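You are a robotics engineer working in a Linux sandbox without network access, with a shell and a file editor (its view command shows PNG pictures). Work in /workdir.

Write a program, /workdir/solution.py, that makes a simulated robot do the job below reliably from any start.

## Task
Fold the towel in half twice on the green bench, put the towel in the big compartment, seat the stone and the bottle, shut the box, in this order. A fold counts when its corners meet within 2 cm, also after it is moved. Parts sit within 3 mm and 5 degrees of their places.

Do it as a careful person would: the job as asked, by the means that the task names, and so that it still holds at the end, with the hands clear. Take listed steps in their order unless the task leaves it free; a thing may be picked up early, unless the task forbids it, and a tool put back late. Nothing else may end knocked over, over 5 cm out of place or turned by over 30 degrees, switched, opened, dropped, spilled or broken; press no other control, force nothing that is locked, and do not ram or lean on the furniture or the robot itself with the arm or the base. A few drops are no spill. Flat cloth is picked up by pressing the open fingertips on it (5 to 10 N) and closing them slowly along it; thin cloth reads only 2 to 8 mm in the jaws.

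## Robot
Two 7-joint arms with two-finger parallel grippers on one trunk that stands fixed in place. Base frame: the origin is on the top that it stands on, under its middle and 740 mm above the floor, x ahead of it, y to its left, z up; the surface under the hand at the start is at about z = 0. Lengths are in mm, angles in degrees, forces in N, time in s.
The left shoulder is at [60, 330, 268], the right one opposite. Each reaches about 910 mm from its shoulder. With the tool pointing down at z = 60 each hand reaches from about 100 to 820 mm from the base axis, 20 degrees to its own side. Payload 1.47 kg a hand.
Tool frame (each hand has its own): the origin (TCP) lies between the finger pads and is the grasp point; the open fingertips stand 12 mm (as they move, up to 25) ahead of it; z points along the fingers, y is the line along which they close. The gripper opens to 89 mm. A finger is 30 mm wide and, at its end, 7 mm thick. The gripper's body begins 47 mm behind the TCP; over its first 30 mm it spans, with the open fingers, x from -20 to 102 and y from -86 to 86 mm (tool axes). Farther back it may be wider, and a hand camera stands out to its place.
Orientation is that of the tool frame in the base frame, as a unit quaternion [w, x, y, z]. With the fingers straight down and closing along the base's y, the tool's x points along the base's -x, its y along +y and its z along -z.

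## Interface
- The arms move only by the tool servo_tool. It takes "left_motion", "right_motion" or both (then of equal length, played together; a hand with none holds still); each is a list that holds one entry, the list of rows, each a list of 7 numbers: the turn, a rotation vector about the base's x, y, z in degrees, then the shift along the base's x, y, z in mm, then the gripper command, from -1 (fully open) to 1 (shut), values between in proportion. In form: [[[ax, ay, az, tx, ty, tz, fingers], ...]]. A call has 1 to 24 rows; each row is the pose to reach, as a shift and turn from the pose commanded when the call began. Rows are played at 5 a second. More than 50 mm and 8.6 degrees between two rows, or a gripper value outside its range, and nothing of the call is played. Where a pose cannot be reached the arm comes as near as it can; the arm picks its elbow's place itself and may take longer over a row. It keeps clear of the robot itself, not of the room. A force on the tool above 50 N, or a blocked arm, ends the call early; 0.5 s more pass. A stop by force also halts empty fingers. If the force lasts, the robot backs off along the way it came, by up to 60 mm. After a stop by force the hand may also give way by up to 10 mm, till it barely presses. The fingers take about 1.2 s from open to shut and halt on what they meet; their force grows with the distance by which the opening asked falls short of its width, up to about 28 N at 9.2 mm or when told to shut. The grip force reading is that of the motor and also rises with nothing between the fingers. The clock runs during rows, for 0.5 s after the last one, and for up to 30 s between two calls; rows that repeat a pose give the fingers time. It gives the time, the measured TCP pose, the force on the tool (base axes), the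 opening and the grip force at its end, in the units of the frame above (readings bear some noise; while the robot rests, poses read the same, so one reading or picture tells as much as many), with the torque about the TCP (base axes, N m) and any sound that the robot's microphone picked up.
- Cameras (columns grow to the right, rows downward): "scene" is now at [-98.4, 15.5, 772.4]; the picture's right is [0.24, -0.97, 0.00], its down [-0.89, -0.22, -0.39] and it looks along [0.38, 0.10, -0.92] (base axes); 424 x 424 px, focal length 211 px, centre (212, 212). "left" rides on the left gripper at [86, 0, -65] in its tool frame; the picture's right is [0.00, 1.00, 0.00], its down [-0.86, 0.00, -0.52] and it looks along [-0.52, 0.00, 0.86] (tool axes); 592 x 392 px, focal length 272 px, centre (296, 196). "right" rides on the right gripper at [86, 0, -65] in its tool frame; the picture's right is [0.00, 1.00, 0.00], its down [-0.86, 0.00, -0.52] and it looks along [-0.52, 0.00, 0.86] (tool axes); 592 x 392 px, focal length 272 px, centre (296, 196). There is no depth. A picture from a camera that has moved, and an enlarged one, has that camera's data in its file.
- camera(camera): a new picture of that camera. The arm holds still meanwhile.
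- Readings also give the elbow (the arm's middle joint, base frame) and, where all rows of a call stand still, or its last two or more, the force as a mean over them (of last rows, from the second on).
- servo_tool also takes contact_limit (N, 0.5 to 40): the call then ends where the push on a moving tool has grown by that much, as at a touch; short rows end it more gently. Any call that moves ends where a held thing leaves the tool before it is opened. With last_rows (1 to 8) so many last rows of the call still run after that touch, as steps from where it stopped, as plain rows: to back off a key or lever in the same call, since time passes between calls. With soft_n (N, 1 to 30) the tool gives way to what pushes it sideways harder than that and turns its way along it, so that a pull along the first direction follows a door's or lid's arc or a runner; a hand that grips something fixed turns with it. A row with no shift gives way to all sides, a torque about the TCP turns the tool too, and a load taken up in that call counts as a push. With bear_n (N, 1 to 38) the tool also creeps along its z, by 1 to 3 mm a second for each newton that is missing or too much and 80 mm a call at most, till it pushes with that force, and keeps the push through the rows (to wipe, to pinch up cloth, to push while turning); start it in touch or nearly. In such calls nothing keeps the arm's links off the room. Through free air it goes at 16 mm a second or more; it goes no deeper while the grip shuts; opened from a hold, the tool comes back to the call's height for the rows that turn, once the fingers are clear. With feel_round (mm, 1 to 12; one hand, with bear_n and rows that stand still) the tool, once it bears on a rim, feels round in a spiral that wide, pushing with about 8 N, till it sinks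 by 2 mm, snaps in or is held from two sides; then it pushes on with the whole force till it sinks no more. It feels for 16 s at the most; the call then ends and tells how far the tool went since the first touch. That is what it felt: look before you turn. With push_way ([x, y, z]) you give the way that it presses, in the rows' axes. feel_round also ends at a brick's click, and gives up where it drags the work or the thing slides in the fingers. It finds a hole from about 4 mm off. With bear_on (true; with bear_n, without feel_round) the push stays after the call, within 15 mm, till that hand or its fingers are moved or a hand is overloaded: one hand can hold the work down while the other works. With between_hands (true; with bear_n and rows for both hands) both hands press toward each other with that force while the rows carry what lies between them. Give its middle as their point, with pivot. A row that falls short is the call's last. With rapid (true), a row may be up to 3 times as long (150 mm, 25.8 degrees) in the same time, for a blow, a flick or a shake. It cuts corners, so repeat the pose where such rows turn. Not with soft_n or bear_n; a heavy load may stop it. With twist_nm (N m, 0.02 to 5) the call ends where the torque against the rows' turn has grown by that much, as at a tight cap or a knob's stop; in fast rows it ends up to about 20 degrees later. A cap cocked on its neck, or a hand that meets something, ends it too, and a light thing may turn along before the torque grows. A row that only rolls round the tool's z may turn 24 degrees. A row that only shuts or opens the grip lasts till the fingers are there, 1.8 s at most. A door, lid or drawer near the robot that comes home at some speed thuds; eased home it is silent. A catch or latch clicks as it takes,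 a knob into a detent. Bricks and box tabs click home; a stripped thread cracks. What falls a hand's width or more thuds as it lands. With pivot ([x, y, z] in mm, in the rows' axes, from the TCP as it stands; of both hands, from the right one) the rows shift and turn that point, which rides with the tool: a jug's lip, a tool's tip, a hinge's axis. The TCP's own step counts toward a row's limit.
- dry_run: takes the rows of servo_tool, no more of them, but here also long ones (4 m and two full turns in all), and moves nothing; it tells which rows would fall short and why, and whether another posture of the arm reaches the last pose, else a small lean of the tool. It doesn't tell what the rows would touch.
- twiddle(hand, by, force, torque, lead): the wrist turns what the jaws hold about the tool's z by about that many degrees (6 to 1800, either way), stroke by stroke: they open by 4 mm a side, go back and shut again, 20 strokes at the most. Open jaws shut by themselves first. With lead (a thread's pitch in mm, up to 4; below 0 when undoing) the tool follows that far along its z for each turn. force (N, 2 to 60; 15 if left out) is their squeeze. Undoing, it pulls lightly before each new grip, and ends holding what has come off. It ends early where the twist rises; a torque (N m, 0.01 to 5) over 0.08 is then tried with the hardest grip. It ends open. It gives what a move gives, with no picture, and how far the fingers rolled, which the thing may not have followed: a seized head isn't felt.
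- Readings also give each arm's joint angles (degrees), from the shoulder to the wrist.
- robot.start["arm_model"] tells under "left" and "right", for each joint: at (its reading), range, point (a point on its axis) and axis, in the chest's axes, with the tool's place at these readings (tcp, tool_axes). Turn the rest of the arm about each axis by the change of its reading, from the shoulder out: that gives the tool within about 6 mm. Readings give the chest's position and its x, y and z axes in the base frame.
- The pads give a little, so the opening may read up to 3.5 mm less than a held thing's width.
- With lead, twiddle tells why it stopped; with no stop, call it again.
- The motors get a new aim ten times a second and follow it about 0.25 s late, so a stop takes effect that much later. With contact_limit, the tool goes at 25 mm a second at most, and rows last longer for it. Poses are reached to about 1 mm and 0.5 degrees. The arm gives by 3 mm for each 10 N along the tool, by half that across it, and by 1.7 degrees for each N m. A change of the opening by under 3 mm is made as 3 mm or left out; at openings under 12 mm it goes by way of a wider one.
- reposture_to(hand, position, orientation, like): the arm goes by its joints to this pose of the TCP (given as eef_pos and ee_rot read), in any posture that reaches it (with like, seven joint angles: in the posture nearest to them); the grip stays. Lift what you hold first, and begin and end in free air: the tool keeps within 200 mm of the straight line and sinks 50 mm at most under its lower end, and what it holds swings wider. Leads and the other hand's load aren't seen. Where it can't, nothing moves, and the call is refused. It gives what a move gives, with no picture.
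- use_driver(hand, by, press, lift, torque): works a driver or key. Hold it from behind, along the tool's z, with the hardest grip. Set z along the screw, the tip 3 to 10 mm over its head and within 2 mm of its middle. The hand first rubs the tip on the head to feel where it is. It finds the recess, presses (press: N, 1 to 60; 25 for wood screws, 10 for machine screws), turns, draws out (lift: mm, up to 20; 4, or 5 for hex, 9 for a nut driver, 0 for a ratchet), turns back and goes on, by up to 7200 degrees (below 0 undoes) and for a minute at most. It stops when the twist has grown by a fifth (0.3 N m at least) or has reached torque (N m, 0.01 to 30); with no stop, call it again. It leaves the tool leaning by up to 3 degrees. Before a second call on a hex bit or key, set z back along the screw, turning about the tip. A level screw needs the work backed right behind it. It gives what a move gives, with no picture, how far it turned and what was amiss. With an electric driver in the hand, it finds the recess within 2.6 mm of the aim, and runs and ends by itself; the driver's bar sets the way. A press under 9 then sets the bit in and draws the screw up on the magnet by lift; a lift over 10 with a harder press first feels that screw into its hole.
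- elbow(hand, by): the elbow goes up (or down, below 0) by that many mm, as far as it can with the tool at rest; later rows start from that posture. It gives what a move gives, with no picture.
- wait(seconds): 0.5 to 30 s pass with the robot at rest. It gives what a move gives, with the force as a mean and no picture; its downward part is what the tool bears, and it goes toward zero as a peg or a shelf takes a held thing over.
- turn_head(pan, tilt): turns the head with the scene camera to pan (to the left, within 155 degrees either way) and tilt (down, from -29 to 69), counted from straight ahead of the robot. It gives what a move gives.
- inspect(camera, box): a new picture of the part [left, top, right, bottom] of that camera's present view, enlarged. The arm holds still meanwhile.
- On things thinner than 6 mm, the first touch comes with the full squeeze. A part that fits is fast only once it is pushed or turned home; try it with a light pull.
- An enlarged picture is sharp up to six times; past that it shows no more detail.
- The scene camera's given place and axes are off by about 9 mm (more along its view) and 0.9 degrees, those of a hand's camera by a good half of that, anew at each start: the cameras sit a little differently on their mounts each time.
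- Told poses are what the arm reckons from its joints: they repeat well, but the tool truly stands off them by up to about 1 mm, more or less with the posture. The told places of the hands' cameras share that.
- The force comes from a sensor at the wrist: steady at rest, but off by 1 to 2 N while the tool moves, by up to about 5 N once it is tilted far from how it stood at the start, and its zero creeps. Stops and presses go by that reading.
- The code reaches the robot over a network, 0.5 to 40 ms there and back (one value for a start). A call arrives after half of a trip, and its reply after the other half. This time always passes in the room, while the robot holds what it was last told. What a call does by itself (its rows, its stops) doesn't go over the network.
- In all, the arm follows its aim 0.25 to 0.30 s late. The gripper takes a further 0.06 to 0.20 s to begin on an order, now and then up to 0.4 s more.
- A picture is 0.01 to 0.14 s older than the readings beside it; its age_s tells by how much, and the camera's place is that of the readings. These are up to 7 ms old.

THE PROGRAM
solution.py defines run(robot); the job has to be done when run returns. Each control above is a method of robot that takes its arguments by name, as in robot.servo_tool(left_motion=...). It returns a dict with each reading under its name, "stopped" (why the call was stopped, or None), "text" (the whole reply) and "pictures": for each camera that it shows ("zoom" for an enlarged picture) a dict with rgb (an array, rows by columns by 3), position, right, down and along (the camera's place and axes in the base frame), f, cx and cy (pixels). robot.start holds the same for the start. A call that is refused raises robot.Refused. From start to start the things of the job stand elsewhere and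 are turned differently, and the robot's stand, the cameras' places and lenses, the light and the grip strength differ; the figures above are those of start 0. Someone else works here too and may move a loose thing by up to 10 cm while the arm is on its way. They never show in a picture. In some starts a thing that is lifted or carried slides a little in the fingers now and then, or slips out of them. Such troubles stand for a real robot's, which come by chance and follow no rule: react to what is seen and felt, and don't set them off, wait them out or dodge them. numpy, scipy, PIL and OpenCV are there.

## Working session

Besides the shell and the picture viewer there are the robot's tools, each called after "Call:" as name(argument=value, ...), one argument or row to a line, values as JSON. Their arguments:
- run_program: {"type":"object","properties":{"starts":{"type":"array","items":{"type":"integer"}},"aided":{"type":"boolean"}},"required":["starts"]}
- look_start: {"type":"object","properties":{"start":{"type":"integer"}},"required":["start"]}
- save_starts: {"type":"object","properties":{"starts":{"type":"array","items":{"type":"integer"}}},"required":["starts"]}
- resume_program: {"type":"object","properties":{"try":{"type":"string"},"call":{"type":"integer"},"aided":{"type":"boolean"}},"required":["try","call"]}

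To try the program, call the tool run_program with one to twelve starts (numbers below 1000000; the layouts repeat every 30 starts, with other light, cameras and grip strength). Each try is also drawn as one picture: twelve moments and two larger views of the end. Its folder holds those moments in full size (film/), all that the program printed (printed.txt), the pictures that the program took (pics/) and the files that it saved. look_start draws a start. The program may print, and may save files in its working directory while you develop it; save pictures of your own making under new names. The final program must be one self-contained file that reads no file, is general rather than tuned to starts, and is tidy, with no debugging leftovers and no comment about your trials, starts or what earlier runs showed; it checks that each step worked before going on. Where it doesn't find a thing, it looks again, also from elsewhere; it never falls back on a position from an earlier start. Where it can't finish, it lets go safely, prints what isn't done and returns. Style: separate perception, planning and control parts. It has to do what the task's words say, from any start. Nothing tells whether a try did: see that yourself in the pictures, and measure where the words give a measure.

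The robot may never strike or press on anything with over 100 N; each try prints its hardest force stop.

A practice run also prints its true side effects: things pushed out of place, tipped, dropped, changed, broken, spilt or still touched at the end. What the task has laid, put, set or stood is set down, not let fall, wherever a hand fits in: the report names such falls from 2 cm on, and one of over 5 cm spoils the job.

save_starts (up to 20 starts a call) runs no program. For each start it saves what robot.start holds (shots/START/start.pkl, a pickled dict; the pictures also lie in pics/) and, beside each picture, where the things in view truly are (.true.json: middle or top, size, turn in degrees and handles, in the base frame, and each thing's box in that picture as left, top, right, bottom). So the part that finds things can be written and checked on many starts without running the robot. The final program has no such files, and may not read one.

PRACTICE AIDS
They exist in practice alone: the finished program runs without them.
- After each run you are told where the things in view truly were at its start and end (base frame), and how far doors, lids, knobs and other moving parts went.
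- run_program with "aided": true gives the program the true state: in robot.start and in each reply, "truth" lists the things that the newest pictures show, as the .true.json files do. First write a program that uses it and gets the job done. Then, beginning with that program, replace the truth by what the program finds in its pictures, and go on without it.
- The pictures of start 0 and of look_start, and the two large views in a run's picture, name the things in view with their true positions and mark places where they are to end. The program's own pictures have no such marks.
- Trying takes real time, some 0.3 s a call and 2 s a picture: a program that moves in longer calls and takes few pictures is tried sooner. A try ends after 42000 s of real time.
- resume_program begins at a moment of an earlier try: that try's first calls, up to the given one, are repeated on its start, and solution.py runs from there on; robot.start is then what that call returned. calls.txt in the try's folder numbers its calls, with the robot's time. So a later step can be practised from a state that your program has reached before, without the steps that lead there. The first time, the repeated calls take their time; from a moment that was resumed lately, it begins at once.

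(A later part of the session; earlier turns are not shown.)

```bash
cd /workdir && cat src/a_head.py src/b_view.py src/c_edges.py
```

```text
"""Fold the towel twice, pack the cleaning kit and shut its box.

Lengths are in mm and angles in degrees, in the robot's base frame, unless a name says otherwise.
The file has four parts: perception (pictures to poses), planning (poses to motions),
control (motions to robot calls) and the job, which ties them together step by step.
"""
import contextlib
import copy
import itertools
import re
from dataclasses import dataclass, field, replace
from functools import cached_property

import cv2
import numpy as np
from scipy import ndimage
from scipy.optimize import least_squares
from scipy.spatial.transform import Rotation

HANDS = ("left", "right")
UP = np.array([0.0, 0.0, 1.0])
FULL_OPENING = 89.0


class Trouble(Exception):
    """A step did not work out; the caller may look again and retry."""


# ======================================================================================
# Geometry shared by all parts
# ======================================================================================

def other(hand):
    return HANDS[hand == "left"]


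def unit(vector):
    vector = np.asarray(vector, float)
    return vector / np.maximum(np.linalg.norm(vector, axis=-1, keepdims=True), 1e-9)


def norm(vector):
    return np.linalg.norm(vector, axis=-1)


def heading(vector):
    vector = np.asarray(vector, float)
    return np.degrees(np.arctan2(vector[..., 1], vector[..., 0]))


def direction(angle):
    angle = np.radians(angle)
    return np.stack([np.cos(angle), np.sin(angle)], -1)


def left_of(vector):
    vector = np.asarray(vector, float)
    return np.stack([-vector[..., 1], vector[..., 0]], -1)


def wrap(angle, period=360.0):
    return (angle + period / 2) % period - period / 2


def at_height(xy, z):
    xy = np.asarray(xy, float)[..., :2]
    return np.concatenate([xy, np.broadcast_to(z, xy.shape[:-1])[..., None]], -1)


def placed(frames, along, across=0.0, turned=0.0):
    """The frames that lie ahead of and to the left of the given ones. A frame on the bench is (x, y, facing)."""
    ahead = direction(frames[..., 2])
    return np.concatenate([frames[..., :2] + along * ahead + across * left_of(ahead), frames[..., 2:3] + turned], -1)


def moved(frame, origin, goals):
    """Where a frame gets to if it goes along with one that moves from `origin` to `goals`."""
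    return placed(goals, *Rect(origin[:2], origin[2], (0, 0)).inward(frame), frame[2] - origin[2])


def turn(axis, angle):
    """Rotation matrices about the axis 0, 1 or 2, for one angle or an array of angles."""
    angle = np.radians(angle)
    i, j = (axis + 1) % 3, (axis + 2) % 3
    matrix = np.zeros(np.shape(angle) + (3, 3))
    matrix[..., axis, axis] = 1.0
    matrix[..., i, i] = matrix[..., j, j] = np.cos(angle)
    matrix[..., j, i] = np.sin(angle)
    matrix[..., i, j] = -matrix[..., j, i]
    return matrix


def turn_vector(matrix):
    return Rotation.from_matrix(matrix).as_rotvec(degrees=True)


def turn_matrix(vector):
    return Rotation.from_rotvec(vector, degrees=True).as_matrix()


FINGERS_DOWN = np.diag([-1.0, 1.0, -1.0])


def tool_axes(yaw, pitch=0.0, roll=0.0):
    """Fingers down with the camera on the side opposite to `yaw`; a positive pitch leans the wrist that way too."""
    return turn(2, yaw) @ turn(0, roll) @ turn(1, pitch) @ FINGERS_DOWN


def tip_length(opening):
    """How far the fingertips stand ahead of the tool's origin; the fingers swing on links of 55 mm."""
    return np.sqrt(55.0 ** 2 - (opening / 2 - 9.0) ** 2) - 30.0


@dataclass
class Pose:
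    point: np.ndarray
    axes: np.ndarray

    def shifted(self, shift):
        return Pose(self.point + shift, self.axes)

    def at(self, z):
        return Pose(at_height(self.point, z), self.axes)

    def outward(self, local):
        return self.point + np.asarray(local, float) @ self.axes.T

    def inward(self, points):
        return (np.asarray(points, float) - self.point) @ self.axes

    def then(self, local):
        return Pose(self.point + (self.axes @ local.point[..., None])[..., 0], self.axes @ local.axes)

    def __getitem__(self, index):
        return Pose(self.point[index], self.axes[index])

    def inverse(self):
        return Pose(-self.point @ self.axes, self.axes.T)


@dataclass
class Rect:
    """An upright prism on the bench: a rectangle with its first side along `yaw`, grown all round by `rim`."""
    centre: np.ndarray
    yaw: float
    size: tuple
    height: float = 0.0
    rim: float = 0.0

    def outward(self, local):
        local = np.asarray(local, float)
        along = direction(self.yaw)
        return self.centre + local[..., :1] * along + local[..., 1:2] * left_of(along)

    def inward(self, points):
        along = direction(self.yaw)
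        return (np.asarray(points, float)[..., :2] - self.centre) @ np.stack([along, left_of(along)], 1)

    def corners(self):
        return self.outward(np.array([[1, 1], [-1, 1], [-1, -1], [1, -1]]) * (np.array(self.size) / 2 + self.rim))

    def lattice(self, spacing):
        steps = [np.linspace(-side / 2, side / 2, int(side / spacing) + 2) for side in self.size]
        return self.outward(np.stack(np.meshgrid(*steps), -1).reshape(-1, 2))

    def distance(self, points):
        """Signed distance from the outline, negative inside."""
        along, across = np.moveaxis(np.abs(self.inward(points)) - np.array(self.size) / 2, -1, 0)
        return np.sqrt(along.clip(0) ** 2 + across.clip(0) ** 2) + np.maximum(along, across).clip(max=0) - self.rim


def disc(centre, radius, height=0.0):
    return Rect(np.asarray(centre, float)[:2], 0.0, (0.0, 0.0), height, radius)


def bounding_rect(points, height=0.0):
    centre, size, yaw = cv2.minAreaRect(np.asarray(points, np.float32)[:, :2].copy())
    if size[0] < size[1]:
        size, yaw = size[::-1], yaw + 90
    return Rect(np.array(centre), yaw, size, height)


def cuboid(length, width, low, high):
    return np.array(list(itertools.product((-length / 2, length / 2), (-width / 2, width / 2), (low, high))))


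def drum(radius, low, high):
    return np.concatenate([at_height(radius * direction(np.arange(0, 360, 15)), z) for z in (low, high)])


# ======================================================================================
# The things of the job and the fixed parts of the robot
# ======================================================================================

BOTTLE_BODY, BOTTLE_CAP = drum(13.9, 0, 30.5), drum(6.9, 35, 44.3)
HULLS = {"box": cuboid(202, 264, 0, 62), "shut box": cuboid(202, 264, 0, 67), "lid": cuboid(202, 264, 6, 11),
         "stone": cuboid(75, 25, 0, 25), "bottle": np.r_[BOTTLE_BODY, BOTTLE_CAP]}
KNOB = drum(15, 11, 39)
BOX_WALL, BOX_FLOOR, INSERT_TOP = 7.0, 6.0, 20.0
COMPARTMENT = Rect(np.array([0.0, -31.0]), 0.0, (188.0, 188.0))
SEATS = {"stone": (37.6, 88.15, 8.0), "bottle": (-50.05, 89.9, 8.0), "lid": (0.0, 0.0, 56.0)}
POCKETS = {"stone": cuboid(76.6, 26.4, 12, 12) + SEATS["stone"], "bottle": drum(14.8, 12, 12) + SEATS["bottle"]}
TOWEL_SIDE = 300.0
SHOULDER = {"left": np.array([60.0, 330.0, 268.0]), "right": np.array([60.0, -330.0, 268.0])}
FEET = [disc((x, side * 330), radius, height) for x, radius, height in ((60, 63, 14), (60, 50, 268), (-15, 25, 60))
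        for side in (1, -1)] + [disc((0, 0), 46, 100)]


@dataclass
class Thing:
    """A rigid thing; its pose is that of the middle of its underside."""
    name: str
    pose: Pose

    @property
    def upright(self):
        return self.pose.axes[2, 2] > 0.9

    @property
    def yaw(self):
        return float(heading(self.pose.axes[:, 0 if self.upright else 2]))

    @property
    def prism(self):
        points = self.pose.outward(np.r_[HULLS[self.name], KNOB] if self.name == "lid" else HULLS[self.name])
        return bounding_rect(points, points[:, 2].max())

    @property
    def centre(self):
        return self.prism.centre

    @property
    def floor(self):
        """The height of what it rests on."""
        return self.pose.point[2] - (0.0 if self.upright else 14.0)

    @property
    def skin(self):
        """Points all over its top and its underside."""
        low = self.pose.outward(HULLS[self.name])[:, 2].min()
        return np.concatenate([at_height(self.prism.lattice(45), z) for z in (low, self.prism.height)])


def standing(xy, yaw, z=0.0):
    return Pose(at_height(xy, z), turn(2, yaw))


def lying(xy, yaw, z=0.0):
    """The pose of the bottle on its side, with its middle over `xy` and its cap towards `yaw`."""
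    return Pose(at_height(xy - 22.5 * direction(yaw), z + 14.0), turn(2, yaw) @ turn(1, 90))


# ======================================================================================
# Perception: cameras and colours
# ======================================================================================

class View:
    """One picture with its camera. `mount` corrects the told camera pose: a shift and a turn in its own axes."""

    def __init__(self, picture, mount, bench_tint=None):
        self.rgb = np.asarray(picture["rgb"], np.float32)
        self.linear = self.rgb ** 2 / 255
        self.greenness = self.linear[..., 1] - self.linear[..., 0]
        self.focal = float(picture["f"])
        self.middle = np.array([picture["cx"], picture["cy"]], float) - 0.5
        axes = np.array([picture["right"], picture["down"], picture["along"]], float).T
        self.told = Pose(np.array(picture["position"], float), Rotation.from_matrix(axes).as_matrix())
        self.pose = self.told.then(Pose(mount[:3], turn_matrix(mount[3:])))
        logs = np.log(cv2.GaussianBlur(self.rgb, (0, 0), 0.6) + 4.0)
        colours = np.stack([logs[..., 0] - logs[..., 1], logs[..., 1] - logs[..., 2], logs.mean(-1)], -1)
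        self.bench_tint = self._bench_tint(colours, bench_tint)
        self.colours = colours - self.bench_tint

    @staticmethod
    def _bench_tint(colours, earlier):
        green = (colours[..., 0] < -0.15) & (colours[..., 1] > 0.08) & (colours[..., 1] < 0.45) & (colours[..., 2] > 3.5)
        if green.mean() > 0.03:
            return np.median(colours[green], axis=0)
        return np.array([-0.28, 0.27, 4.6], np.float32) if earlier is None else earlier

    def mounted(self, mount):
        view = copy.copy(self)
        view.pose = self.told.then(Pose(mount[:3], turn_matrix(mount[3:])))
        return view

    def project(self, points):
        local = self.pose.inward(points)
        depth = np.where(local[..., 2:] > 1.0, local[..., 2:], 1e-3)
        return self.middle + self.focal * local[..., :2] / depth

    def rays(self, pixels):
        flat = (np.asarray(pixels, float) - self.middle) / self.focal
        return unit(np.concatenate([flat, np.ones(flat.shape[:-1] + (1,))], -1) @ self.pose.axes.T)

    def on_plane(self, pixels, z):
        rays = self.rays(pixels)
        return self.pose.point + rays * (z - self.pose.point[2]) / np.minimum(rays[..., 2:], -1e-3)

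    def holds(self, pixels, border=1.0):
        size = np.array(self.rgb.shape[1::-1]) - 1
        return ((pixels >= border) & (pixels <= size - border)).all(-1)

    def sample(self, image, pixels, outside=0.0):
        pixels = np.clip(pixels, -1e4, 1e4).astype(np.float32)
        sheet = pixels.reshape(-1, pixels.shape[-2], 2)
        values = cv2.remap(np.asarray(image, np.float32), sheet, None, cv2.INTER_LINEAR,
                           borderMode=cv2.BORDER_CONSTANT, borderValue=(outside,) * 3)
        return values.reshape(pixels.shape[:-1] + np.shape(image)[2:])

    def pixel_size(self, point):
        return self.pose.inward(point)[..., 2] / self.focal

    def material(self, name):
        """Mask of a material, told by its colour against that of the bench top."""
        red, yellow, light = np.moveaxis(self.colours, -1, 0)
        if name == "bench":
            return (red < 0.14) & (np.abs(yellow) < 0.2)
        if name == "towel":
            return (red > 0.42) & (yellow < -0.04 + 0.1 * (red - 0.9).clip(0)) & (light > -1.7)
        if name == "wood":
            return (red > 0.3) & (red < 0.62) & (yellow > -0.02) & (light > -1.0)
        if name == "stone":
            return (red > 0.58) & (yellow > 0.09) & (light > -1.2)
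        if name == "dark":
            return (light < -0.75) & (red > 0.1) & (red < 0.7)
        if name == "finger":
            return ndimage.binary_opening((red > 0.1) & (red < 0.45) & (light < -0.3), iterations=3)
        if name == "grey":
            return (red > 0.14) & (red < 0.42) & (yellow < -0.1)
        return (red > 0.14) & (red < 0.44) & (yellow < 0.03) & (light > -0.1)


class Grid:
    """Square cells on a level plane, for looking at the bench from straight above."""

    def __init__(self, centre, half_size, cell):
        self.cell = cell
        self.origin = np.asarray(centre, float)[:2] - half_size
        counts = np.ceil(2 * np.broadcast_to(half_size, 2) / cell).astype(int) + 1
        self.points = self.place(np.stack(np.meshgrid(np.arange(counts[0]), np.arange(counts[1])), -1))

    def place(self, cells):
        return self.origin + np.asarray(cells, float) * self.cell

    def cells(self, points):
        return (np.asarray(points, float)[..., :2] - self.origin) / self.cell

    def show(self, view, image, z, outside=0.0):
        return view.sample(image, view.project(at_height(self.points, z)), outside)

    def read(self, image, points, outside=0.0):
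        cells = self.cells(points)
        return ndimage.map_coordinates(np.asarray(image, float), [cells[..., 1], cells[..., 0]], order=1, cval=outside)


# ======================================================================================
# Perception: fitting known shapes to edges
# ======================================================================================

def pieces(starts, ends, length):
    """Cuts the lines from `starts` to `ends` into short pieces, each given by its two ends."""
    cut = []
    for start, end in zip(np.asarray(starts, float), np.asarray(ends, float)):
        points = np.linspace(start, end, int(np.ceil(norm(end - start) / length + 1e-6)) + 1)
        cut.append(np.stack([points[:-1], points[1:]], 1))
    return np.concatenate(cut)


def find_edges(view, image, pixels, reach):
    """Across each piece in the picture, the nearby place where `image` rises most steeply towards its left."""
    normals = -left_of(unit(pixels[:, 1] - pixels[:, 0]))
    steps = np.arange(-reach - 2, reach + 2.1, 0.5)
    spots = np.linspace(pixels[:, 0], pixels[:, 1], 5)[1:-1]
    profiles = view.sample(image, spots[:, :, None] + steps[:, None] * normals[:, None], np.nan).mean(0)
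    rises = np.nan_to_num(ndimage.gaussian_filter1d(profiles, 1.6, axis=1, order=1))
    rises = norm(rises) if rises.ndim == 3 else rises
    peaks = (rises[:, 1:-1] > rises[:, :-2]) & (rises[:, 1:-1] >= rises[:, 2:]) & (np.abs(steps[1:-1]) <= reach)
    best = (peaks * rises[:, 1:-1] * np.exp(-0.5 * (steps[1:-1] / reach) ** 2)).argmax(1)
    before, rise, after = (rises[np.arange(len(best)), best + offset] for offset in range(3))
    shifts = steps[best + 1] + 0.25 * ((after - before) / np.maximum(2 * rise - before - after, 1e-6)).clip(-1, 1)
    return spots[1] + shifts[:, None] * normals, normals, 4.0 * rise * peaks[np.arange(len(best)), best]


def fit_edges(guess, spread, outlines, reaches):
    """Adjusts `guess` till the outlines lie on edges. Returns it with the share of the pieces that do.

    `outlines(values)` lists (view, image, trace), where `trace(values)` gives the pieces in that picture.
    """
    values = guess = np.asarray(guess, float)
    for reach in reaches:
        found = [(trace, *find_edges(view, image, trace(values), reach)) for view, image, trace in outlines(values)]

        def misses(trial):
            return np.concatenate([((trace(trial).mean(1) - marks) * normals).sum(-1)[rises > 4.0]
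                                   for trace, marks, normals, rises in found])

        values = least_squares(lambda trial: np.r_[misses(trial), (trial - guess) / spread * reach / 8], values,
                               loss="soft_l1", f_scale=reach / 10, x_scale=spread, max_nfev=15).x
    return values, (np.abs(misses(values)) < 1.0).sum() / sum(len(entry[1]) for entry in found)


def silhouette(view, pose, hull):
    """The pieces of a convex body's outline in a view, in the body's own axes."""
    order = cv2.convexHull(view.project(pose.outward(hull)).clip(-1e4, 1e4).astype(np.float32), returnPoints=False)[:, 0]
    return pieces(hull[order], hull[np.roll(order, -1)], np.ptp(hull, axis=0).max() / 18)


# Straight edges of an open finger, from the middle of its pad's tip.
FINGER_EDGES = pieces([(17.3, 2.5, -3.3), (17.3, 6.3, -5), (9.5, 13.1, -16), (-11, 0.1, -1.1), (-14.4, 0.1, -36)],
                      [(17.3, 5.0, -3.3), (17.3, 6.3, -14), (9.5, 13.1, -30), (11, 0.1, -1.1), (-14.4, 0.1, -6)], 2.4)


def hand_camera_mount(view, tool, opening):
    """How a hand's camera sits, from where it sees the open fingers; None if they are not seen well."""
    finger = FINGER_EDGES + [0, opening / 2, tip_length(opening)]
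    edges = tool.outward(np.r_[finger, finger[:, ::-1] * [1, -1, 1]])
    outlines = [(view, view.linear.mean(-1), lambda mount: view.mounted(mount).project(edges))]
    fits = [fit_edges([0, down, along, 0, 0, 0], np.repeat([3.0, 0.35], 3), lambda _: outlines, (20, 10, 5, 2))
            for down, along in ((0, 0), (0, 6), (0, -6), (3, 6), (-3, -6))]
    mount, support = max(fits, key=lambda fit: fit[1])
    return mount if support > 0.7 else None


def scene_camera_mount(views, things):
    """How the scene camera sits, from where it sees the feet of the arms and things of known place."""
    bodies = [(thing.pose, HULLS[thing.name]) for thing in things]
    bodies += [(standing(foot.centre, 0), drum(foot.rim, 0, 8)) for foot in FEET[:2]]

    def outlines(mount):
        for view, (pose, hull) in itertools.product(views, bodies):
            edges = pose.outward(silhouette(view.mounted(mount), pose, hull))
            yield view, view.greenness, lambda trial, view=view, edges=edges: view.mounted(trial).project(edges)

    return fit_edges(np.zeros(6), np.repeat([6.0, 0.6], 3), outlines, (20, 10, 5, 2))[0]


# ======================================================================================
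# Perception: the bench and the rigid things
# ======================================================================================

MATERIALS = {"box": "wood", "lid": "wood", "stone": "stone", "bottle": "pale"}


def blobs(mask, least):
    """The pixels of each patch of a mask, largest first."""
    labels, count = ndimage.label(mask)
    sizes = np.bincount(labels.ravel())
    order = [label for label in np.argsort(-sizes) if label and sizes[label] >= least]
    return [np.argwhere(labels == label)[:, ::-1] for label in order]


def find_bench(view):
    """The bench top and the wall along one of its long sides, as (point, inward normal)."""
    patches = [view.on_plane(pixels, 0.0)[:, :2] for pixels in blobs(ndimage.binary_opening(view.material("bench")), 40)]
    if not patches:
        raise Trouble("the green bench is not in view")
    band = bounding_rect(patches[0])
    band = replace(band, size=(band.size[0] + 1000, band.size[1] + 60))
    bench = bounding_rect(np.concatenate([points for points in patches if (band.distance(points) < 0).all()]))
    ahead = left_of(direction(bench.yaw))
    ahead *= np.sign(ahead[0])
    beyond = Rect(bench.centre + ahead * (bench.size[1] / 2 + 70), bench.yaw, (600, 40)).lattice(20)
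    floor_ahead = np.median(view.sample(view.colours, view.project(at_height(beyond, 0.0)))[:, 0]) > 0.5
    normal = ahead if floor_ahead else -ahead
    return bench, (bench.centre - normal * bench.size[1] / 2, normal)


def share_of(view, material, points):
    pixels = view.project(points)
    return float(view.sample(view.material(material), pixels).sum() / max(view.holds(pixels).sum(), 1))


def rough_places(view, name, region, rest, floor):
    """(x, y, yaw) at which the thing's outline best covers each patch of its colour within `region`."""
    hull = HULLS[name]
    size = np.ptp(hull, axis=0)
    bench, own = view.material("bench"), view.material(MATERIALS[name])
    body = ~bench & ~view.material("dark") if name == "bottle" and not floor else own
    yaws = np.arange(0, 360, 15) if rest is lying else [0] if name == "bottle" else np.arange(0, 180, 6)
    for pixels in blobs(ndimage.binary_closing(own), 12)[:30]:
        middle = view.on_plane(pixels.mean(0), floor + size[2] / 2)
        share = len(pixels) * view.pixel_size(middle) ** 2 / (size[0] * size[1])
        if region.distance(middle) > 0 or not 0.15 < share < 4:
            continue
        grid = Grid(view.on_plane(pixels.mean(0), floor), 1.5 * size.max(), size.max() / 40)
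        evidence = grid.show(view, 1.0 * body - (~own if floor else bench), floor)
        best = []
        for yaw in yaws:
            shadow = grid.cells(view.on_plane(view.project(rest(middle[:2], yaw, floor).outward(hull)), floor))
            inside = np.zeros(evidence.shape, np.float32)
            cv2.fillConvexPoly(inside, cv2.convexHull(shadow.clip(-999, 999).round().astype(np.int32)), 1.0)
            scores = cv2.filter2D(evidence, -1, 2 * inside - cv2.dilate(inside, np.ones((9, 9))), borderType=cv2.BORDER_CONSTANT)
            _, score, _, cell = cv2.minMaxLoc(scores)
            best.append((score, *(middle[:2] + (np.array(cell) - len(scores) // 2) * grid.cell), yaw))
        yield np.array(max(best)[1:])


def fit_thing(views, name, place, rest=standing, floor=0.0):
    """The thing whose outline fits the views best near (x, y, yaw), and the share of the outline that is seen."""
    hull = HULLS[name]

    def pose_at(values):
        return rest(values[:2], values[2], floor)

    def outlines_in(image_of):
        def outlines(values):
            for view in views:
                edges = silhouette(view, pose_at(values), hull)
                yield view, image_of(view), lambda trial, view=view, edges=edges: view.project(pose_at(trial).outward(edges))
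        return outlines

    def around(view):
        return 100.0 * (~view.material(MATERIALS[name]) if floor else view.material("bench"))

    reach = float(np.clip(np.ptp(hull, axis=0).max() / 15 / views[0].pixel_size(pose_at(place).point), 4, 20))
    spread = np.array([20.0, 20.0, 10.0])
    place, _ = fit_edges(place, spread, outlines_in(around), (reach, 3))
    place, support = fit_edges(place, spread, outlines_in(lambda view: view.linear if name == "bottle" or floor else view.greenness), (2,))
    return Thing(name, pose_at(place)), support


def looks_right(view, thing):
    """Whether the picture shows what belongs inside the thing's outline."""
    hull, pose = HULLS[thing.name], thing.pose
    edges = silhouette(view, pose, hull)[:, 0]
    middle = (hull.min(0) + hull.max(0)) / 2
    inside = pose.outward(np.concatenate([middle + part * (edges - middle) for part in (0.3, 0.6, 0.85)]))
    if share_of(view, "bench", inside) > 0.1 or share_of(view, MATERIALS[thing.name], inside) < 0.25:
        return False
    if thing.name == "bottle":
        return share_of(view, "towel", pose.outward(drum(3, 42, 45))) > 0.4
    if thing.name == "stone":
        return share_of(view, "stone", inside) > 0.55 > 2 * share_of(view, "stone", pose.outward(middle + 1.4 * (edges - middle)))
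    has_knob = share_of(view, "grey", pose.outward(drum(5, 36, 39))) > 0.6
    return has_knob == (thing.name == "lid")


def turn_insert_ahead(views, box):
    """The box, turned by half a turn if the reddish insert is at its other end."""
    strip = at_height(Rect(np.array([0.0, 92.0]), 0.0, (150, 40)).lattice(10), INSERT_TOP)
    hues = []
    for end in ([1, 1, 1], [1, -1, 1]):
        seen = np.concatenate([view.sample(view.colours, view.project(box.pose.outward(strip * end)), -9.0) for view in views])
        wood = seen[(seen[:, 0] > 0.38) & (seen[:, 0] < 0.7)]
        hues.append(np.median(wood[:, 0] - wood[:, 1]) if len(wood) else 0.44)
    return box if hues[0] > hues[1] else Thing("box", standing(box.pose.point, box.yaw + 180))


def find_thing(view, name, region, floor=0.0):
    """The best match of a thing within `region` and the share of its outline that is seen, or (None, 0)."""
    best, best_support = None, 0.0
    for rest in (standing, lying) if name == "bottle" else (standing,):
        for place in rough_places(view, name, region, rest, floor):
            thing, support = fit_thing([view], name, place, rest, floor)
            if support > max(best_support, 0.45) and looks_right(view, thing):
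                best, best_support = thing, support + 0.05 * (rest is standing)
    return best, best_support


def locate_roughly(views, name, near, yaw):
    """A thing that lies on or against another one, from where two views show its colour; None if they do not."""
    material, area, middle_height = {"stone": ("stone", 2200, 12.5), "bottle": ("pale", 900, 15.0), "lid": ("dark", 800, 25.0)}[name]
    matches = []
    for pair in itertools.product(*(blobs(ndimage.binary_opening(view.material(material)), 60)[:12] for view in views)):
        rays = [view.rays(pixels.mean(0)) for view, pixels in zip(views, pair)]
        depths = np.linalg.lstsq(np.stack([rays[0], -rays[1]], 1), views[1].pose.point - views[0].pose.point, rcond=None)[0]
        ends = np.array([view.pose.point + depth * ray for view, depth, ray in zip(views, depths, rays)])
        middle = ends.mean(0)
        sizes = [abs(np.log(len(pixels) * view.pixel_size(middle) ** 2 / area)) for view, pixels in zip(views, pair)]
        if 5 < middle[2] < 115 and norm(middle[:2] - near) < 250 and max(sizes) < 1.1:
            matches.append((norm(ends[0] - ends[1]) + 5 * sum(sizes), middle, pair))
    misfit, middle, pair = min(matches, key=lambda match: match[0], default=(np.inf, None, None))
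    if misfit > 16:
        return None
    floor = max(middle[2] - middle_height, 1.0)
    if name == "lid":
        return Thing(name, standing(middle, yaw, floor))
    poses = [(standing, turned) for turned in range(0, 180, 15 if name == "stone" else 180)]
    poses += [(lying, turned) for turned in range(0, 360, 20) if name == "bottle"]
    fits = [fit_thing(views, name, (*middle[:2], turned), rest, floor) for rest, turned in poses]
    return max(fits, key=lambda fit: fit[1] - norm(fit[0].centre - middle[:2]) / 60)[0]


def within_view(view, pose, edges, image):
    """Those of a body's pieces that fall on a part of `image` that is not blanked out."""
    values = view.sample(image, view.project(pose.outward(edges)), np.nan)
    return edges[np.isfinite(values.reshape(len(edges), -1)).all(1)]


def fit_pocket(view, box, held):
    """The box, moved so that its rim and the pockets lie where a view from just above shows them, or None."""
    cover = np.zeros(view.greenness.shape, np.uint8)
    cv2.fillConvexPoly(cover, cv2.convexHull(view.project(held.pose.outward(HULLS[held.name])).round().astype(np.int32)), 1)
    hidden = ndimage.binary_dilation(cover | view.material("finger"), iterations=5)
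    shading = 60 * np.log(view.rgb.mean(-1) + 4)
    outlines = []
    for hull, image in [(HULLS["box"], view.greenness)] + [(POCKETS[name], shading) for name in {held.name, "bottle"}]:
        image = np.where(hidden, np.nan, image)
        edges = within_view(view, box.pose, silhouette(view, box.pose, hull), image)
        if hull is not HULLS["box"]:
            over_rim = view.on_plane(view.project(box.pose.outward(edges[:, 0])), box.prism.height)
            edges = edges[box.prism.distance(over_rim) < -BOX_WALL - 3]
        if len(edges):
            outlines.append((view, image, lambda trial, edges=edges: view.project(standing(trial[:2], trial[2]).outward(edges))))
    place, support = fit_edges((*box.centre, box.yaw), np.array([1.0, 1.0, 0.05]), lambda _: outlines, (8, 4, 2))
    return Thing("box", standing(place[:2], place[2])) if support > 0.45 else None


def fit_held(view, tool, thing, earlier=None):
    """How a held thing lies off from where it is thought to be: a shift and a turn in tool axes.

    With an `earlier` fit, far slides are tried too; they count only if they fit clearly better than it does.
    """
    local, image, lid = tool.inverse().then(thing.pose), 40 * np.log(view.rgb + 12), thing.name == "lid"
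    rim = HULLS["lid"][[1, 3, 7, 5]]

    def outlines(slide):
        pose = tool.then(slid(local, slide))
        for hull in (BOTTLE_BODY, BOTTLE_CAP) if thing.name == "bottle" else (HULLS[thing.name],):
            edges = pieces(rim, np.roll(rim, -1, 0), 10) if lid else silhouette(view, pose, hull)
            edges = np.r_[edges[:1], within_view(view, pose, edges, image)]
            yield view, image, lambda trial, edges=edges: view.project(tool.then(slid(local, trial)).outward(edges))

    spread = np.array([0.3, 0.01, 0.3, 2, 2, 2] if lid else [1, 0.01, 1, 0.01, 0.5, 0.01])
    slide, support = fit_edges(np.zeros(6) if earlier is None else earlier, spread, outlines, (4 if earlier is None else 2.5, 2))
    if earlier is None:
        return slide
    down = -tool.axes[2] * [1, 0, 1]
    trials = itertools.product([2], (0, 9, -9, 20, -20), (0, 7, -7, 15, -15)) if lid else (
        (2, 0, 0), (5, 0, 0), (8, 0, 0), (12, 0, 0), (3, 10, 0), (3, -10, 0))
    fits = [fit_edges(earlier + np.r_[sunk * down, spun * down + [0, tipped, 0]], spread, outlines, (16 if lid else 8, 4, 2))
            for sunk, tipped, spun in trials]
    return max([(slide, support + 0.1), *fits], key=lambda fit: fit[1])[0]


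def slid(local, slide):
    pivot = np.array([0.0, 0.0, 16.0])
    return Pose(pivot + slide[:3], turn_matrix(slide[3:])).then(local.shifted(-pivot))
```

```bash
cd /workdir && cat src/d_towel.py src/e_arm.py
```

```text
# ======================================================================================
# Perception: the towel
# ======================================================================================

def blurred(image, width):
    return cv2.GaussianBlur(image, (0, 0), float(width))


def grain_of(view, point):
    """The fine pattern that a view shows on things as far away as `point`, with the same contrast all over."""
    pixel = view.pixel_size(point)
    shade = np.log(view.rgb @ np.float32([1.0, 0.6, 0.0]) + 8)
    grain = blurred(shade, 0.7 / pixel) - blurred(shade, 2.5 / pixel)
    return grain / np.sqrt(blurred(grain ** 2, 2.0 / pixel) + 1e-6)


class Relief:
    """The height of what lies on a part of the bench: that at which the grain of several views agrees."""

    LEVELS = np.arange(-6.0, 56.0)

    def __init__(self, views, grid):
        self.grid = grid
        grains = [grain_of(view, at_height(grid.points.mean((0, 1)), 0.0)) for view in views]
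        shown = ([grid.show(view, grain, level) for view, grain in zip(views, grains)] for level in self.LEVELS)
        accord = np.array([np.mean([a * b for a, b in itertools.combinations(sheets, 2)], axis=0) for sheets in shown])
        bare = np.all([grid.show(view, view.material("bench"), 0.0) > 0.99 for view in views], axis=0)
        near, wide = (np.array([blurred(sheet, width / grid.cell) for sheet in accord]) for width in (3.0, 7.0))
        smooth = ndimage.gaussian_filter1d(near + ndimage.maximum_filter1d(wide, 5, axis=0), 0.8, axis=0)
        peak = smooth[1:-1].argmax(0) + 1
        below, best, above = (np.take_along_axis(smooth, peak[None] + step, 0)[0] for step in (-1, 0, 1))
        heights = self.LEVELS[peak] + np.clip((above - below) / np.maximum(4 * best - 2 * below - 2 * above, 1e-6), -1, 1)
        self.heights = ndimage.median_filter(heights, 5) - self._ground(accord, ndimage.binary_erosion(bare, iterations=6))

    def _ground(self, accord, bare):
        """The plane on which the bare bench seems to lie."""
        offsets = self.grid.points - self.grid.points.mean((0, 1))
        terms, sectors = at_height(offsets / 300, 1.0), heading(offsets) // 30
        patches = [patch for patch in (bare & (sectors == sector) for sector in range(-6, 6)) if patch.sum() > 300]
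        profiles = [accord[:13, patch].mean(1) for patch in patches]
        levels = [np.average(self.LEVELS[:13], weights=(profile - 0.6 * profile.max()).clip(1e-9)) for profile in profiles]
        rows = np.reshape([terms[patch].mean(0) for patch in patches], (-1, 3))
        return terms @ least_squares(lambda plane: np.r_[rows @ plane - levels, 0.2 * plane], np.zeros(3), loss="soft_l1", f_scale=0.4).x

    def at(self, points):
        return self.grid.read(self.heights, points)


def crossing(first, second):
    """Where the straight lines through two runs of points meet."""
    (a, u), (b, v) = ((points.mean(0), np.linalg.svd(points - points.mean(0))[2][0]) for points in (first, second))
    return a + u * np.linalg.lstsq(np.stack([u, -v], 1), b - a, rcond=None)[0][0]


@dataclass
class Corner:
    """A corner of the towel's outline; `merit` is near 1 if it is shaped like one of the cloth's own, lying flat."""
    index: int
    point: np.ndarray
    inward: float
    merit: float


class Towel:
    """The towel as some views show it from above. Its outline runs anticlockwise with a point every millimetre."""

    def __init__(self, views, bench):
        self.views = views
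        grid = Grid(bench.centre, np.ptp(bench.corners(), axis=0) / 2, 1.25)
        bare, cover = (np.any([grid.show(view, view.material(name), 1.5) > 0.5 for view in views], axis=0) for name in ("bench", "towel"))
        cover = ndimage.binary_opening(cover & ~bare & (bench.distance(grid.points) < -8), iterations=2)
        contours = cv2.findContours(ndimage.binary_dilation(cover).astype(np.uint8), cv2.RETR_EXTERNAL, cv2.CHAIN_APPROX_NONE)[0]
        self.area = max(map(cv2.contourArea, contours), default=0.0) * grid.cell ** 2
        if self.area < 3000:
            raise Trouble("the towel is not in view")
        points = ndimage.gaussian_filter1d(grid.place(max(contours, key=cv2.contourArea)[::-1, 0]), 1.5, axis=0, mode="wrap")
        lengths = np.r_[0, np.cumsum(norm(np.diff(points, axis=0)))]
        self.outline = np.stack([np.interp(np.arange(0, lengths[-1]), lengths, values) for values in points.T], -1)
        self.prism = bounding_rect(self.outline, 50.0)
        self.free = grid.read(bare, self.outline - 4 * direction(self.inward(np.arange(len(self.outline)), 4))) > 0.5

    @cached_property
    def relief(self):
        low, high = self.outline.min(0), self.outline.max(0)
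        return Relief(self.views[:3], Grid((low + high) / 2, (high - low) / 2 + 40, 1.1))

    def at(self, index):
        return self.outline[np.asarray(index, int) % len(self.outline)]

    def inward(self, index, reach=15):
        return heading(left_of(self.at(index + reach) - self.at(index - reach)))

    def depth_inside(self, point):
        return cv2.pointPolygonTest(self.outline.astype(np.float32), tuple(map(float, point[:2])), True)

    def thinness(self, frame):
        """Near 1 if the cloth round a frame is a single layer on the bench."""
        patch = Rect(frame[:2], frame[2], (22.0, 26.0)).lattice(4)
        return 1 / (1 + (max(np.percentile(self.relief.at(patch), 60) - 2.5, 0.0) / 3.5) ** 2)

    def bend(self, index, reach):
        return wrap(self.inward(index + reach // 2 + 2, reach // 2) - self.inward(index - reach // 2 - 2, reach // 2))

    def straight_run(self, index, way):
        """How far the outline runs straight from a corner on, forwards (way 1) or backwards (-1)."""
        for length in range(20, 320, 5):
            points = self.at(index + way * np.arange(5, length))
            if np.abs((points - points[0]) @ left_of(unit(points[-1] - points[0]))).max() > 1.5 + length / 50:
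                break
        return length - 5

    def smooth_run(self, index, way):
        """How far the outline runs from a corner on before it has a kink, as where an edge dives under a fold."""
        lengths = np.arange(25, 320)
        return int(lengths[(np.abs(self.bend(index + way * lengths, 10)) > 33) | (lengths == 319)][0])

    @cached_property
    def corners(self):
        bends = self.bend(np.arange(len(self.outline)), 16)
        corners = []
        for index in np.flatnonzero((bends > 45) & (bends == ndimage.maximum_filter1d(bends, 31, mode="wrap"))):
            runs = [self.straight_run(index, way) for way in (-1, 1)]
            legs = [self.at(index + way * np.arange(5, min(run, 45))) for way, run in zip((-1, 1), runs)]
            point, ways = crossing(*legs), [unit(leg[-1] - leg[0]) for leg in legs]
            angle = np.degrees(np.arccos(ways[0] @ ways[1]))
            faults = [(angle - 90) / (14 if angle > 90 else 40), max(norm(point - self.at(index)) - 3, 0) / 6,
                      *(max(1 - run / 50, 0) for run in runs), 3 * (1 - self.free.take(index + np.arange(-30, 31), mode="wrap").mean())]
            corners.append(Corner(index, point, heading(sum(ways)), 1 / (1 + np.square(faults).sum())))
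        return sorted(corners, key=lambda corner: -corner.merit)

    def corner_near(self, point, inward, reach):
        """The corner that lies near a point and opens about that way, or None."""
        return next((corner for corner in self.corners if corner.merit > 0.1
                     and norm(corner.point - point) < reach and abs(wrap(corner.inward - inward)) < 30), None)

    def seen_from(self, frame):
        return Rect(frame[:2], frame[2], (0, 0)).inward(self.outline)

    def edge_ahead(self, frame, lane):
        """How far ahead of a frame the cloth begins, within `lane` to either side; negative if the frame lies on it."""
        ahead, aside = self.seen_from(frame).T
        facing = np.abs(wrap(self.inward(np.arange(len(ahead)), 6) - frame[2])) < 50
        chosen = self.free & facing & (np.abs(aside) < lane)
        if chosen.sum() < 8:
            raise Trouble("an edge of the towel is not where it should be")
        return np.median(ahead[chosen])

    def square_corner(self, guess):
        """The frame at which two edges would meet; like the `guess`, it faces into the cloth between them."""
        ahead = [self.edge_ahead(placed(placed(guess, 0.0, 0.0, 45 * side), 0.0, -40.0 * side), 25.0) for side in (1, -1)]
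        return placed(guess, (ahead[0] + ahead[1]) / np.sqrt(2), (ahead[0] - ahead[1]) / np.sqrt(2))

    def is_seen_by(self, view):
        """Whether a later view still shows the outline where it was."""
        shift = 8 * direction(self.inward(np.arange(len(self.outline))))
        inner, outer = (view.project(at_height(self.outline + side * shift, 1.5)) for side in (1, -1))
        towel, bench = view.material("towel"), view.material("bench")
        right, wrong = view.sample(towel, inner) * view.sample(bench, outer), view.sample(bench, inner)
        return right @ self.free + 10 > 0.7 * wrong @ self.free


# ======================================================================================
# Planning: the arms and the room
# ======================================================================================

JOINT_SIGNS = {"left": np.array([-1, 1, -1, 1, -1, 1, -1]), "right": np.ones(7)}
JOINT_LOW = np.array([-175, -116, -175, -3, -175, -95, -175])
JOINT_HIGH = np.array([175, 118, 175, 181, 175, 178, 175])
LINKS = np.array([[0, 0, 0], [0, 0, 0], [52.5, 0, 293], [-77.5, 0, 342.5], [0, 0, 0], [-76, 0, 97], [0, 0, 150]])
# Spheres round the links: joint, place in that joint's axes, radius.
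ARM_SPHERES = [(1, (0, 55, 0), 55), (1, (0, -55, 0), 55), (1, (0, 0, 100), 80), (1, (0, 0, 200), 58),
               (2, (52, 50, 293), 50), (2, (52, -50, 293), 50), (2, (15, 0, 260), 58),
               (3, (-77, 0, 60), 58), (3, (-77, 0, 150), 48), (3, (-77, 0, 240), 55),
               (5, (0, 35, 0), 44), (5, (0, -35, 0), 44), (5, (-76, 0, 0), 42), (5, (-76, 0, 60), 42),
               (6, (0, 14, 30), 40), (6, (0, -14, 30), 40), (6, (0, 25, 76), 29), (6, (0, -25, 76), 29),
               (6, (-86, 0, 85), 22), (6, (42, 0, 53), 22), (6, (0, 0, 125), 20), (6, (0, 0, 158), 17)]
SPHERE_JOINTS = np.array([sphere[0] for sphere in ARM_SPHERES])
SPHERE_PLACES = np.array([sphere[1] for sphere in ARM_SPHERES], float)
SPHERE_RADII = np.array([sphere[2] for sphere in ARM_SPHERES], float)
WRIST_SPHERES = slice(9, 16)
# The fixed parts of the robot, as upright or leaning rods: foot, head, radius.
POSTS = [((60, 330, 0), (60, 330, 268), 50), ((60, -330, 0), (60, -330, 268), 50),
         ((0, 0, 0), (0, 0, 30), 46), ((0, 0, 60), (-162, 0, 730), 24)]


def gripper_points(opening):
    """Points on the skin of the fingers, their linkage, the gripper's body and its camera, in tool axes."""
    tip, half = tip_length(opening), opening / 2
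    side = [(14, half + 6, tip), (15, half + 12.5, tip - 10), (15, half + 12.5, tip - 28), (15, half + 15, tip - 45),
            (12, half + 30, tip - 54), (12, 50 + 0.4 * opening, -38), (26, 50, -47), (26, 0, -47)]
    points = [(x * sx, y * sy, z) for x, y, z in side for sx in (-1, 0, 1) for sy in (-1, 1)]
    points += [(x, y, -49) for x in (70, 102) for y in (-16, 16)]
    return np.stack([np.stack(np.broadcast_arrays(*point, tip)[:3], -1) for point in points], -2)


def arm_chain(hand, joints):
    """Origins and axes of the seven joints, and the tool's pose, for any array of postures."""
    joints = np.asarray(joints, float)
    origin, frame = np.broadcast_to(SHOULDER[hand], joints.shape[:-1] + (3,)), np.eye(3)
    origins, frames = [], []
    for index in range(7):
        frame = frame @ turn(2 - index % 2, joints[..., index])
        origins.append(origin)
        frames.append(frame)
        origin = origin + frame @ LINKS[index]
    return np.stack(origins, -2), np.stack(frames, -3), Pose(origin, frame * [-1, -1, 1])


def arm_spheres(hand, joints):
    origins, frames, _ = arm_chain(hand, joints)
    return origins[..., SPHERE_JOINTS, :] + (frames[..., SPHERE_JOINTS, :, :] @ SPHERE_PLACES[..., None])[..., 0]


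def upright_posture(hand, pose):
    """Joint angles with the elbow straight up for any array of poses; NaN where the arm is too short."""
    point = np.asarray(pose.point, float)
    ahead = np.broadcast_to(pose.axes[..., 2], point.shape)
    flange = point - 247.0 * ahead - SHOULDER[hand]
    upper, lower = norm(LINKS[2]), norm(LINKS[3])
    forearm = outward = unit(flange * [1, 1, 0])
    with np.errstate(invalid="ignore"):
        for last in [False] * 13 + [True]:
            offset = unit(forearm - ahead * (forearm * ahead).sum(-1, keepdims=True))
            wrist = flange - offset * np.where((offset * outward).sum(-1, keepdims=True) > -0.3, 76.0, -76.0)
            span = norm(wrist)
            cosines = np.stack([(upper ** 2 + span ** 2 - lower ** 2) / (2 * upper * span),
                                (lower ** 2 + span ** 2 - upper ** 2) / (2 * lower * span)])
            bends = np.degrees(np.arccos(cosines if last else cosines.clip(-1, 1)))
            slope = np.degrees(np.arctan2(norm(wrist[..., :2]), wrist[..., 2]))
            swing, lift, reach = heading(wrist), slope - bends[0] - 10.16, slope + bends[1] + 12.75
            frame = turn(2, swing) @ turn(1, reach)
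            forearm = frame[..., 2]
        rest = np.swapaxes(frame, -1, -2) @ (pose.axes * [-1, -1, 1])
        bent = np.sign((offset * (flange - wrist)).sum(-1, keepdims=True))
        joints = np.stack([swing, lift, 0 * swing, reach - lift, heading(bent * rest[..., 2]),
                           bent[..., 0] * np.degrees(np.arccos(rest[..., 2, 2].clip(-1, 1))),
                           heading(bent * rest[..., 2, :] * [-1, 1, 1])], -1)
        return np.where(norm(arm_chain(hand, joints)[2].point - point)[..., None] < 1.0, joints, np.nan)


def follow(hand, joints, poses):
    """The postures that the arm goes through along rows: it moves its joints as little as it can."""
    joints, postures = np.array(joints, float), []
    for pose in poses:
        for _ in range(3):
            origins, frames, tool = arm_chain(hand, joints)
            axes = np.array([frames[index][:, 2 - index % 2] for index in range(7)])
            jacobian = np.vstack([np.cross(axes, tool.point - origins).T / 1000, axes.T])
            error = np.r_[(pose.point - tool.point) / 1000, np.radians(turn_vector(pose.axes @ tool.axes.T))]
            step = jacobian.T @ np.linalg.solve(jacobian @ jacobian.T + 1e-5 * np.eye(6), error)
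            joints = joints + np.degrees(step.clip(-0.3, 0.3))
        reached = norm(arm_chain(hand, joints)[2].point - pose.point) < 3.0
        postures.append(joints if reached else joints * np.nan)
    return np.array(postures)


def joint_slack(joints):
    return np.nan_to_num(np.minimum(joints - JOINT_LOW, JOINT_HIGH - joints).min(-1), nan=-90.0)


def arms_gap(joints):
    left, right = (arm_spheres(hand, joints[hand]) for hand in HANDS)
    squares = (left ** 2).sum(-1)[..., None] + (right ** 2).sum(-1)[..., None, :] - 2 * left @ np.swapaxes(right, -1, -2)
    gaps = np.sqrt(np.abs(squares)) - (SPHERE_RADII[:, None] + SPHERE_RADII)
    return np.nan_to_num(gaps.min((-1, -2)), nan=-99.0)


def room_gap(hand, joints, walls):
    """Least distance of the arm from the walls (point, inward normal) and from the robot's fixed parts."""
    spheres = arm_spheres(hand, joints)
    gaps = [((spheres[..., :2] - point) @ normal - SPHERE_RADII).min(-1) for point, normal in walls]
    for foot, head, radius in POSTS:
        rod = np.subtract(head, foot)
        own = norm(np.subtract(head, SHOULDER[hand])) < 1
        chosen = SPHERE_JOINTS >= 5 if own else SPHERE_JOINTS >= 0
        offsets = spheres[..., chosen, :] - foot
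        along = (offsets @ rod / (rod @ rod)).clip(0, 1)[..., None]
        gaps.append((norm(offsets - along * rod) - radius - SPHERE_RADII[chosen]).min(-1))
    return np.nan_to_num(np.min(gaps, axis=0), nan=-99.0)


def reach_slack(joints):
    """How much farther the arm could stretch."""
    return np.nan_to_num(649.0 * (1 - np.cos(np.radians(joints[..., 3] - 22.9) / 2)) - 3.0, nan=-99.0)


def things_gap(pose, local_points, prisms):
    """Least distance from the prisms of points that ride with the tool."""
    points = pose.point[..., None, :] + local_points @ np.swapaxes(pose.axes, -1, -2)
    gap = np.full(points.shape[:-2], 999.0)
    for prism in prisms:
        gap = np.minimum(gap, np.maximum(prism.distance(points), points[..., 2] - prism.height).min(-1))
    return np.nan_to_num(gap, nan=-99.0)


def straight(start, goal, step=45.0, count=None):
    """Poses on the straight way from `start` (left out) to `goal`."""
    shift, twist = goal.point - start.point, turn_vector(goal.axes @ start.axes.T)
    count = count or int(max(1, np.ceil(norm(shift) / step), np.ceil(norm(twist) / 8.0)))
    return [Pose(start.point + shift * part, turn_matrix(twist * part) @ start.axes)
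            for part in np.arange(1, count + 1) / count]
```

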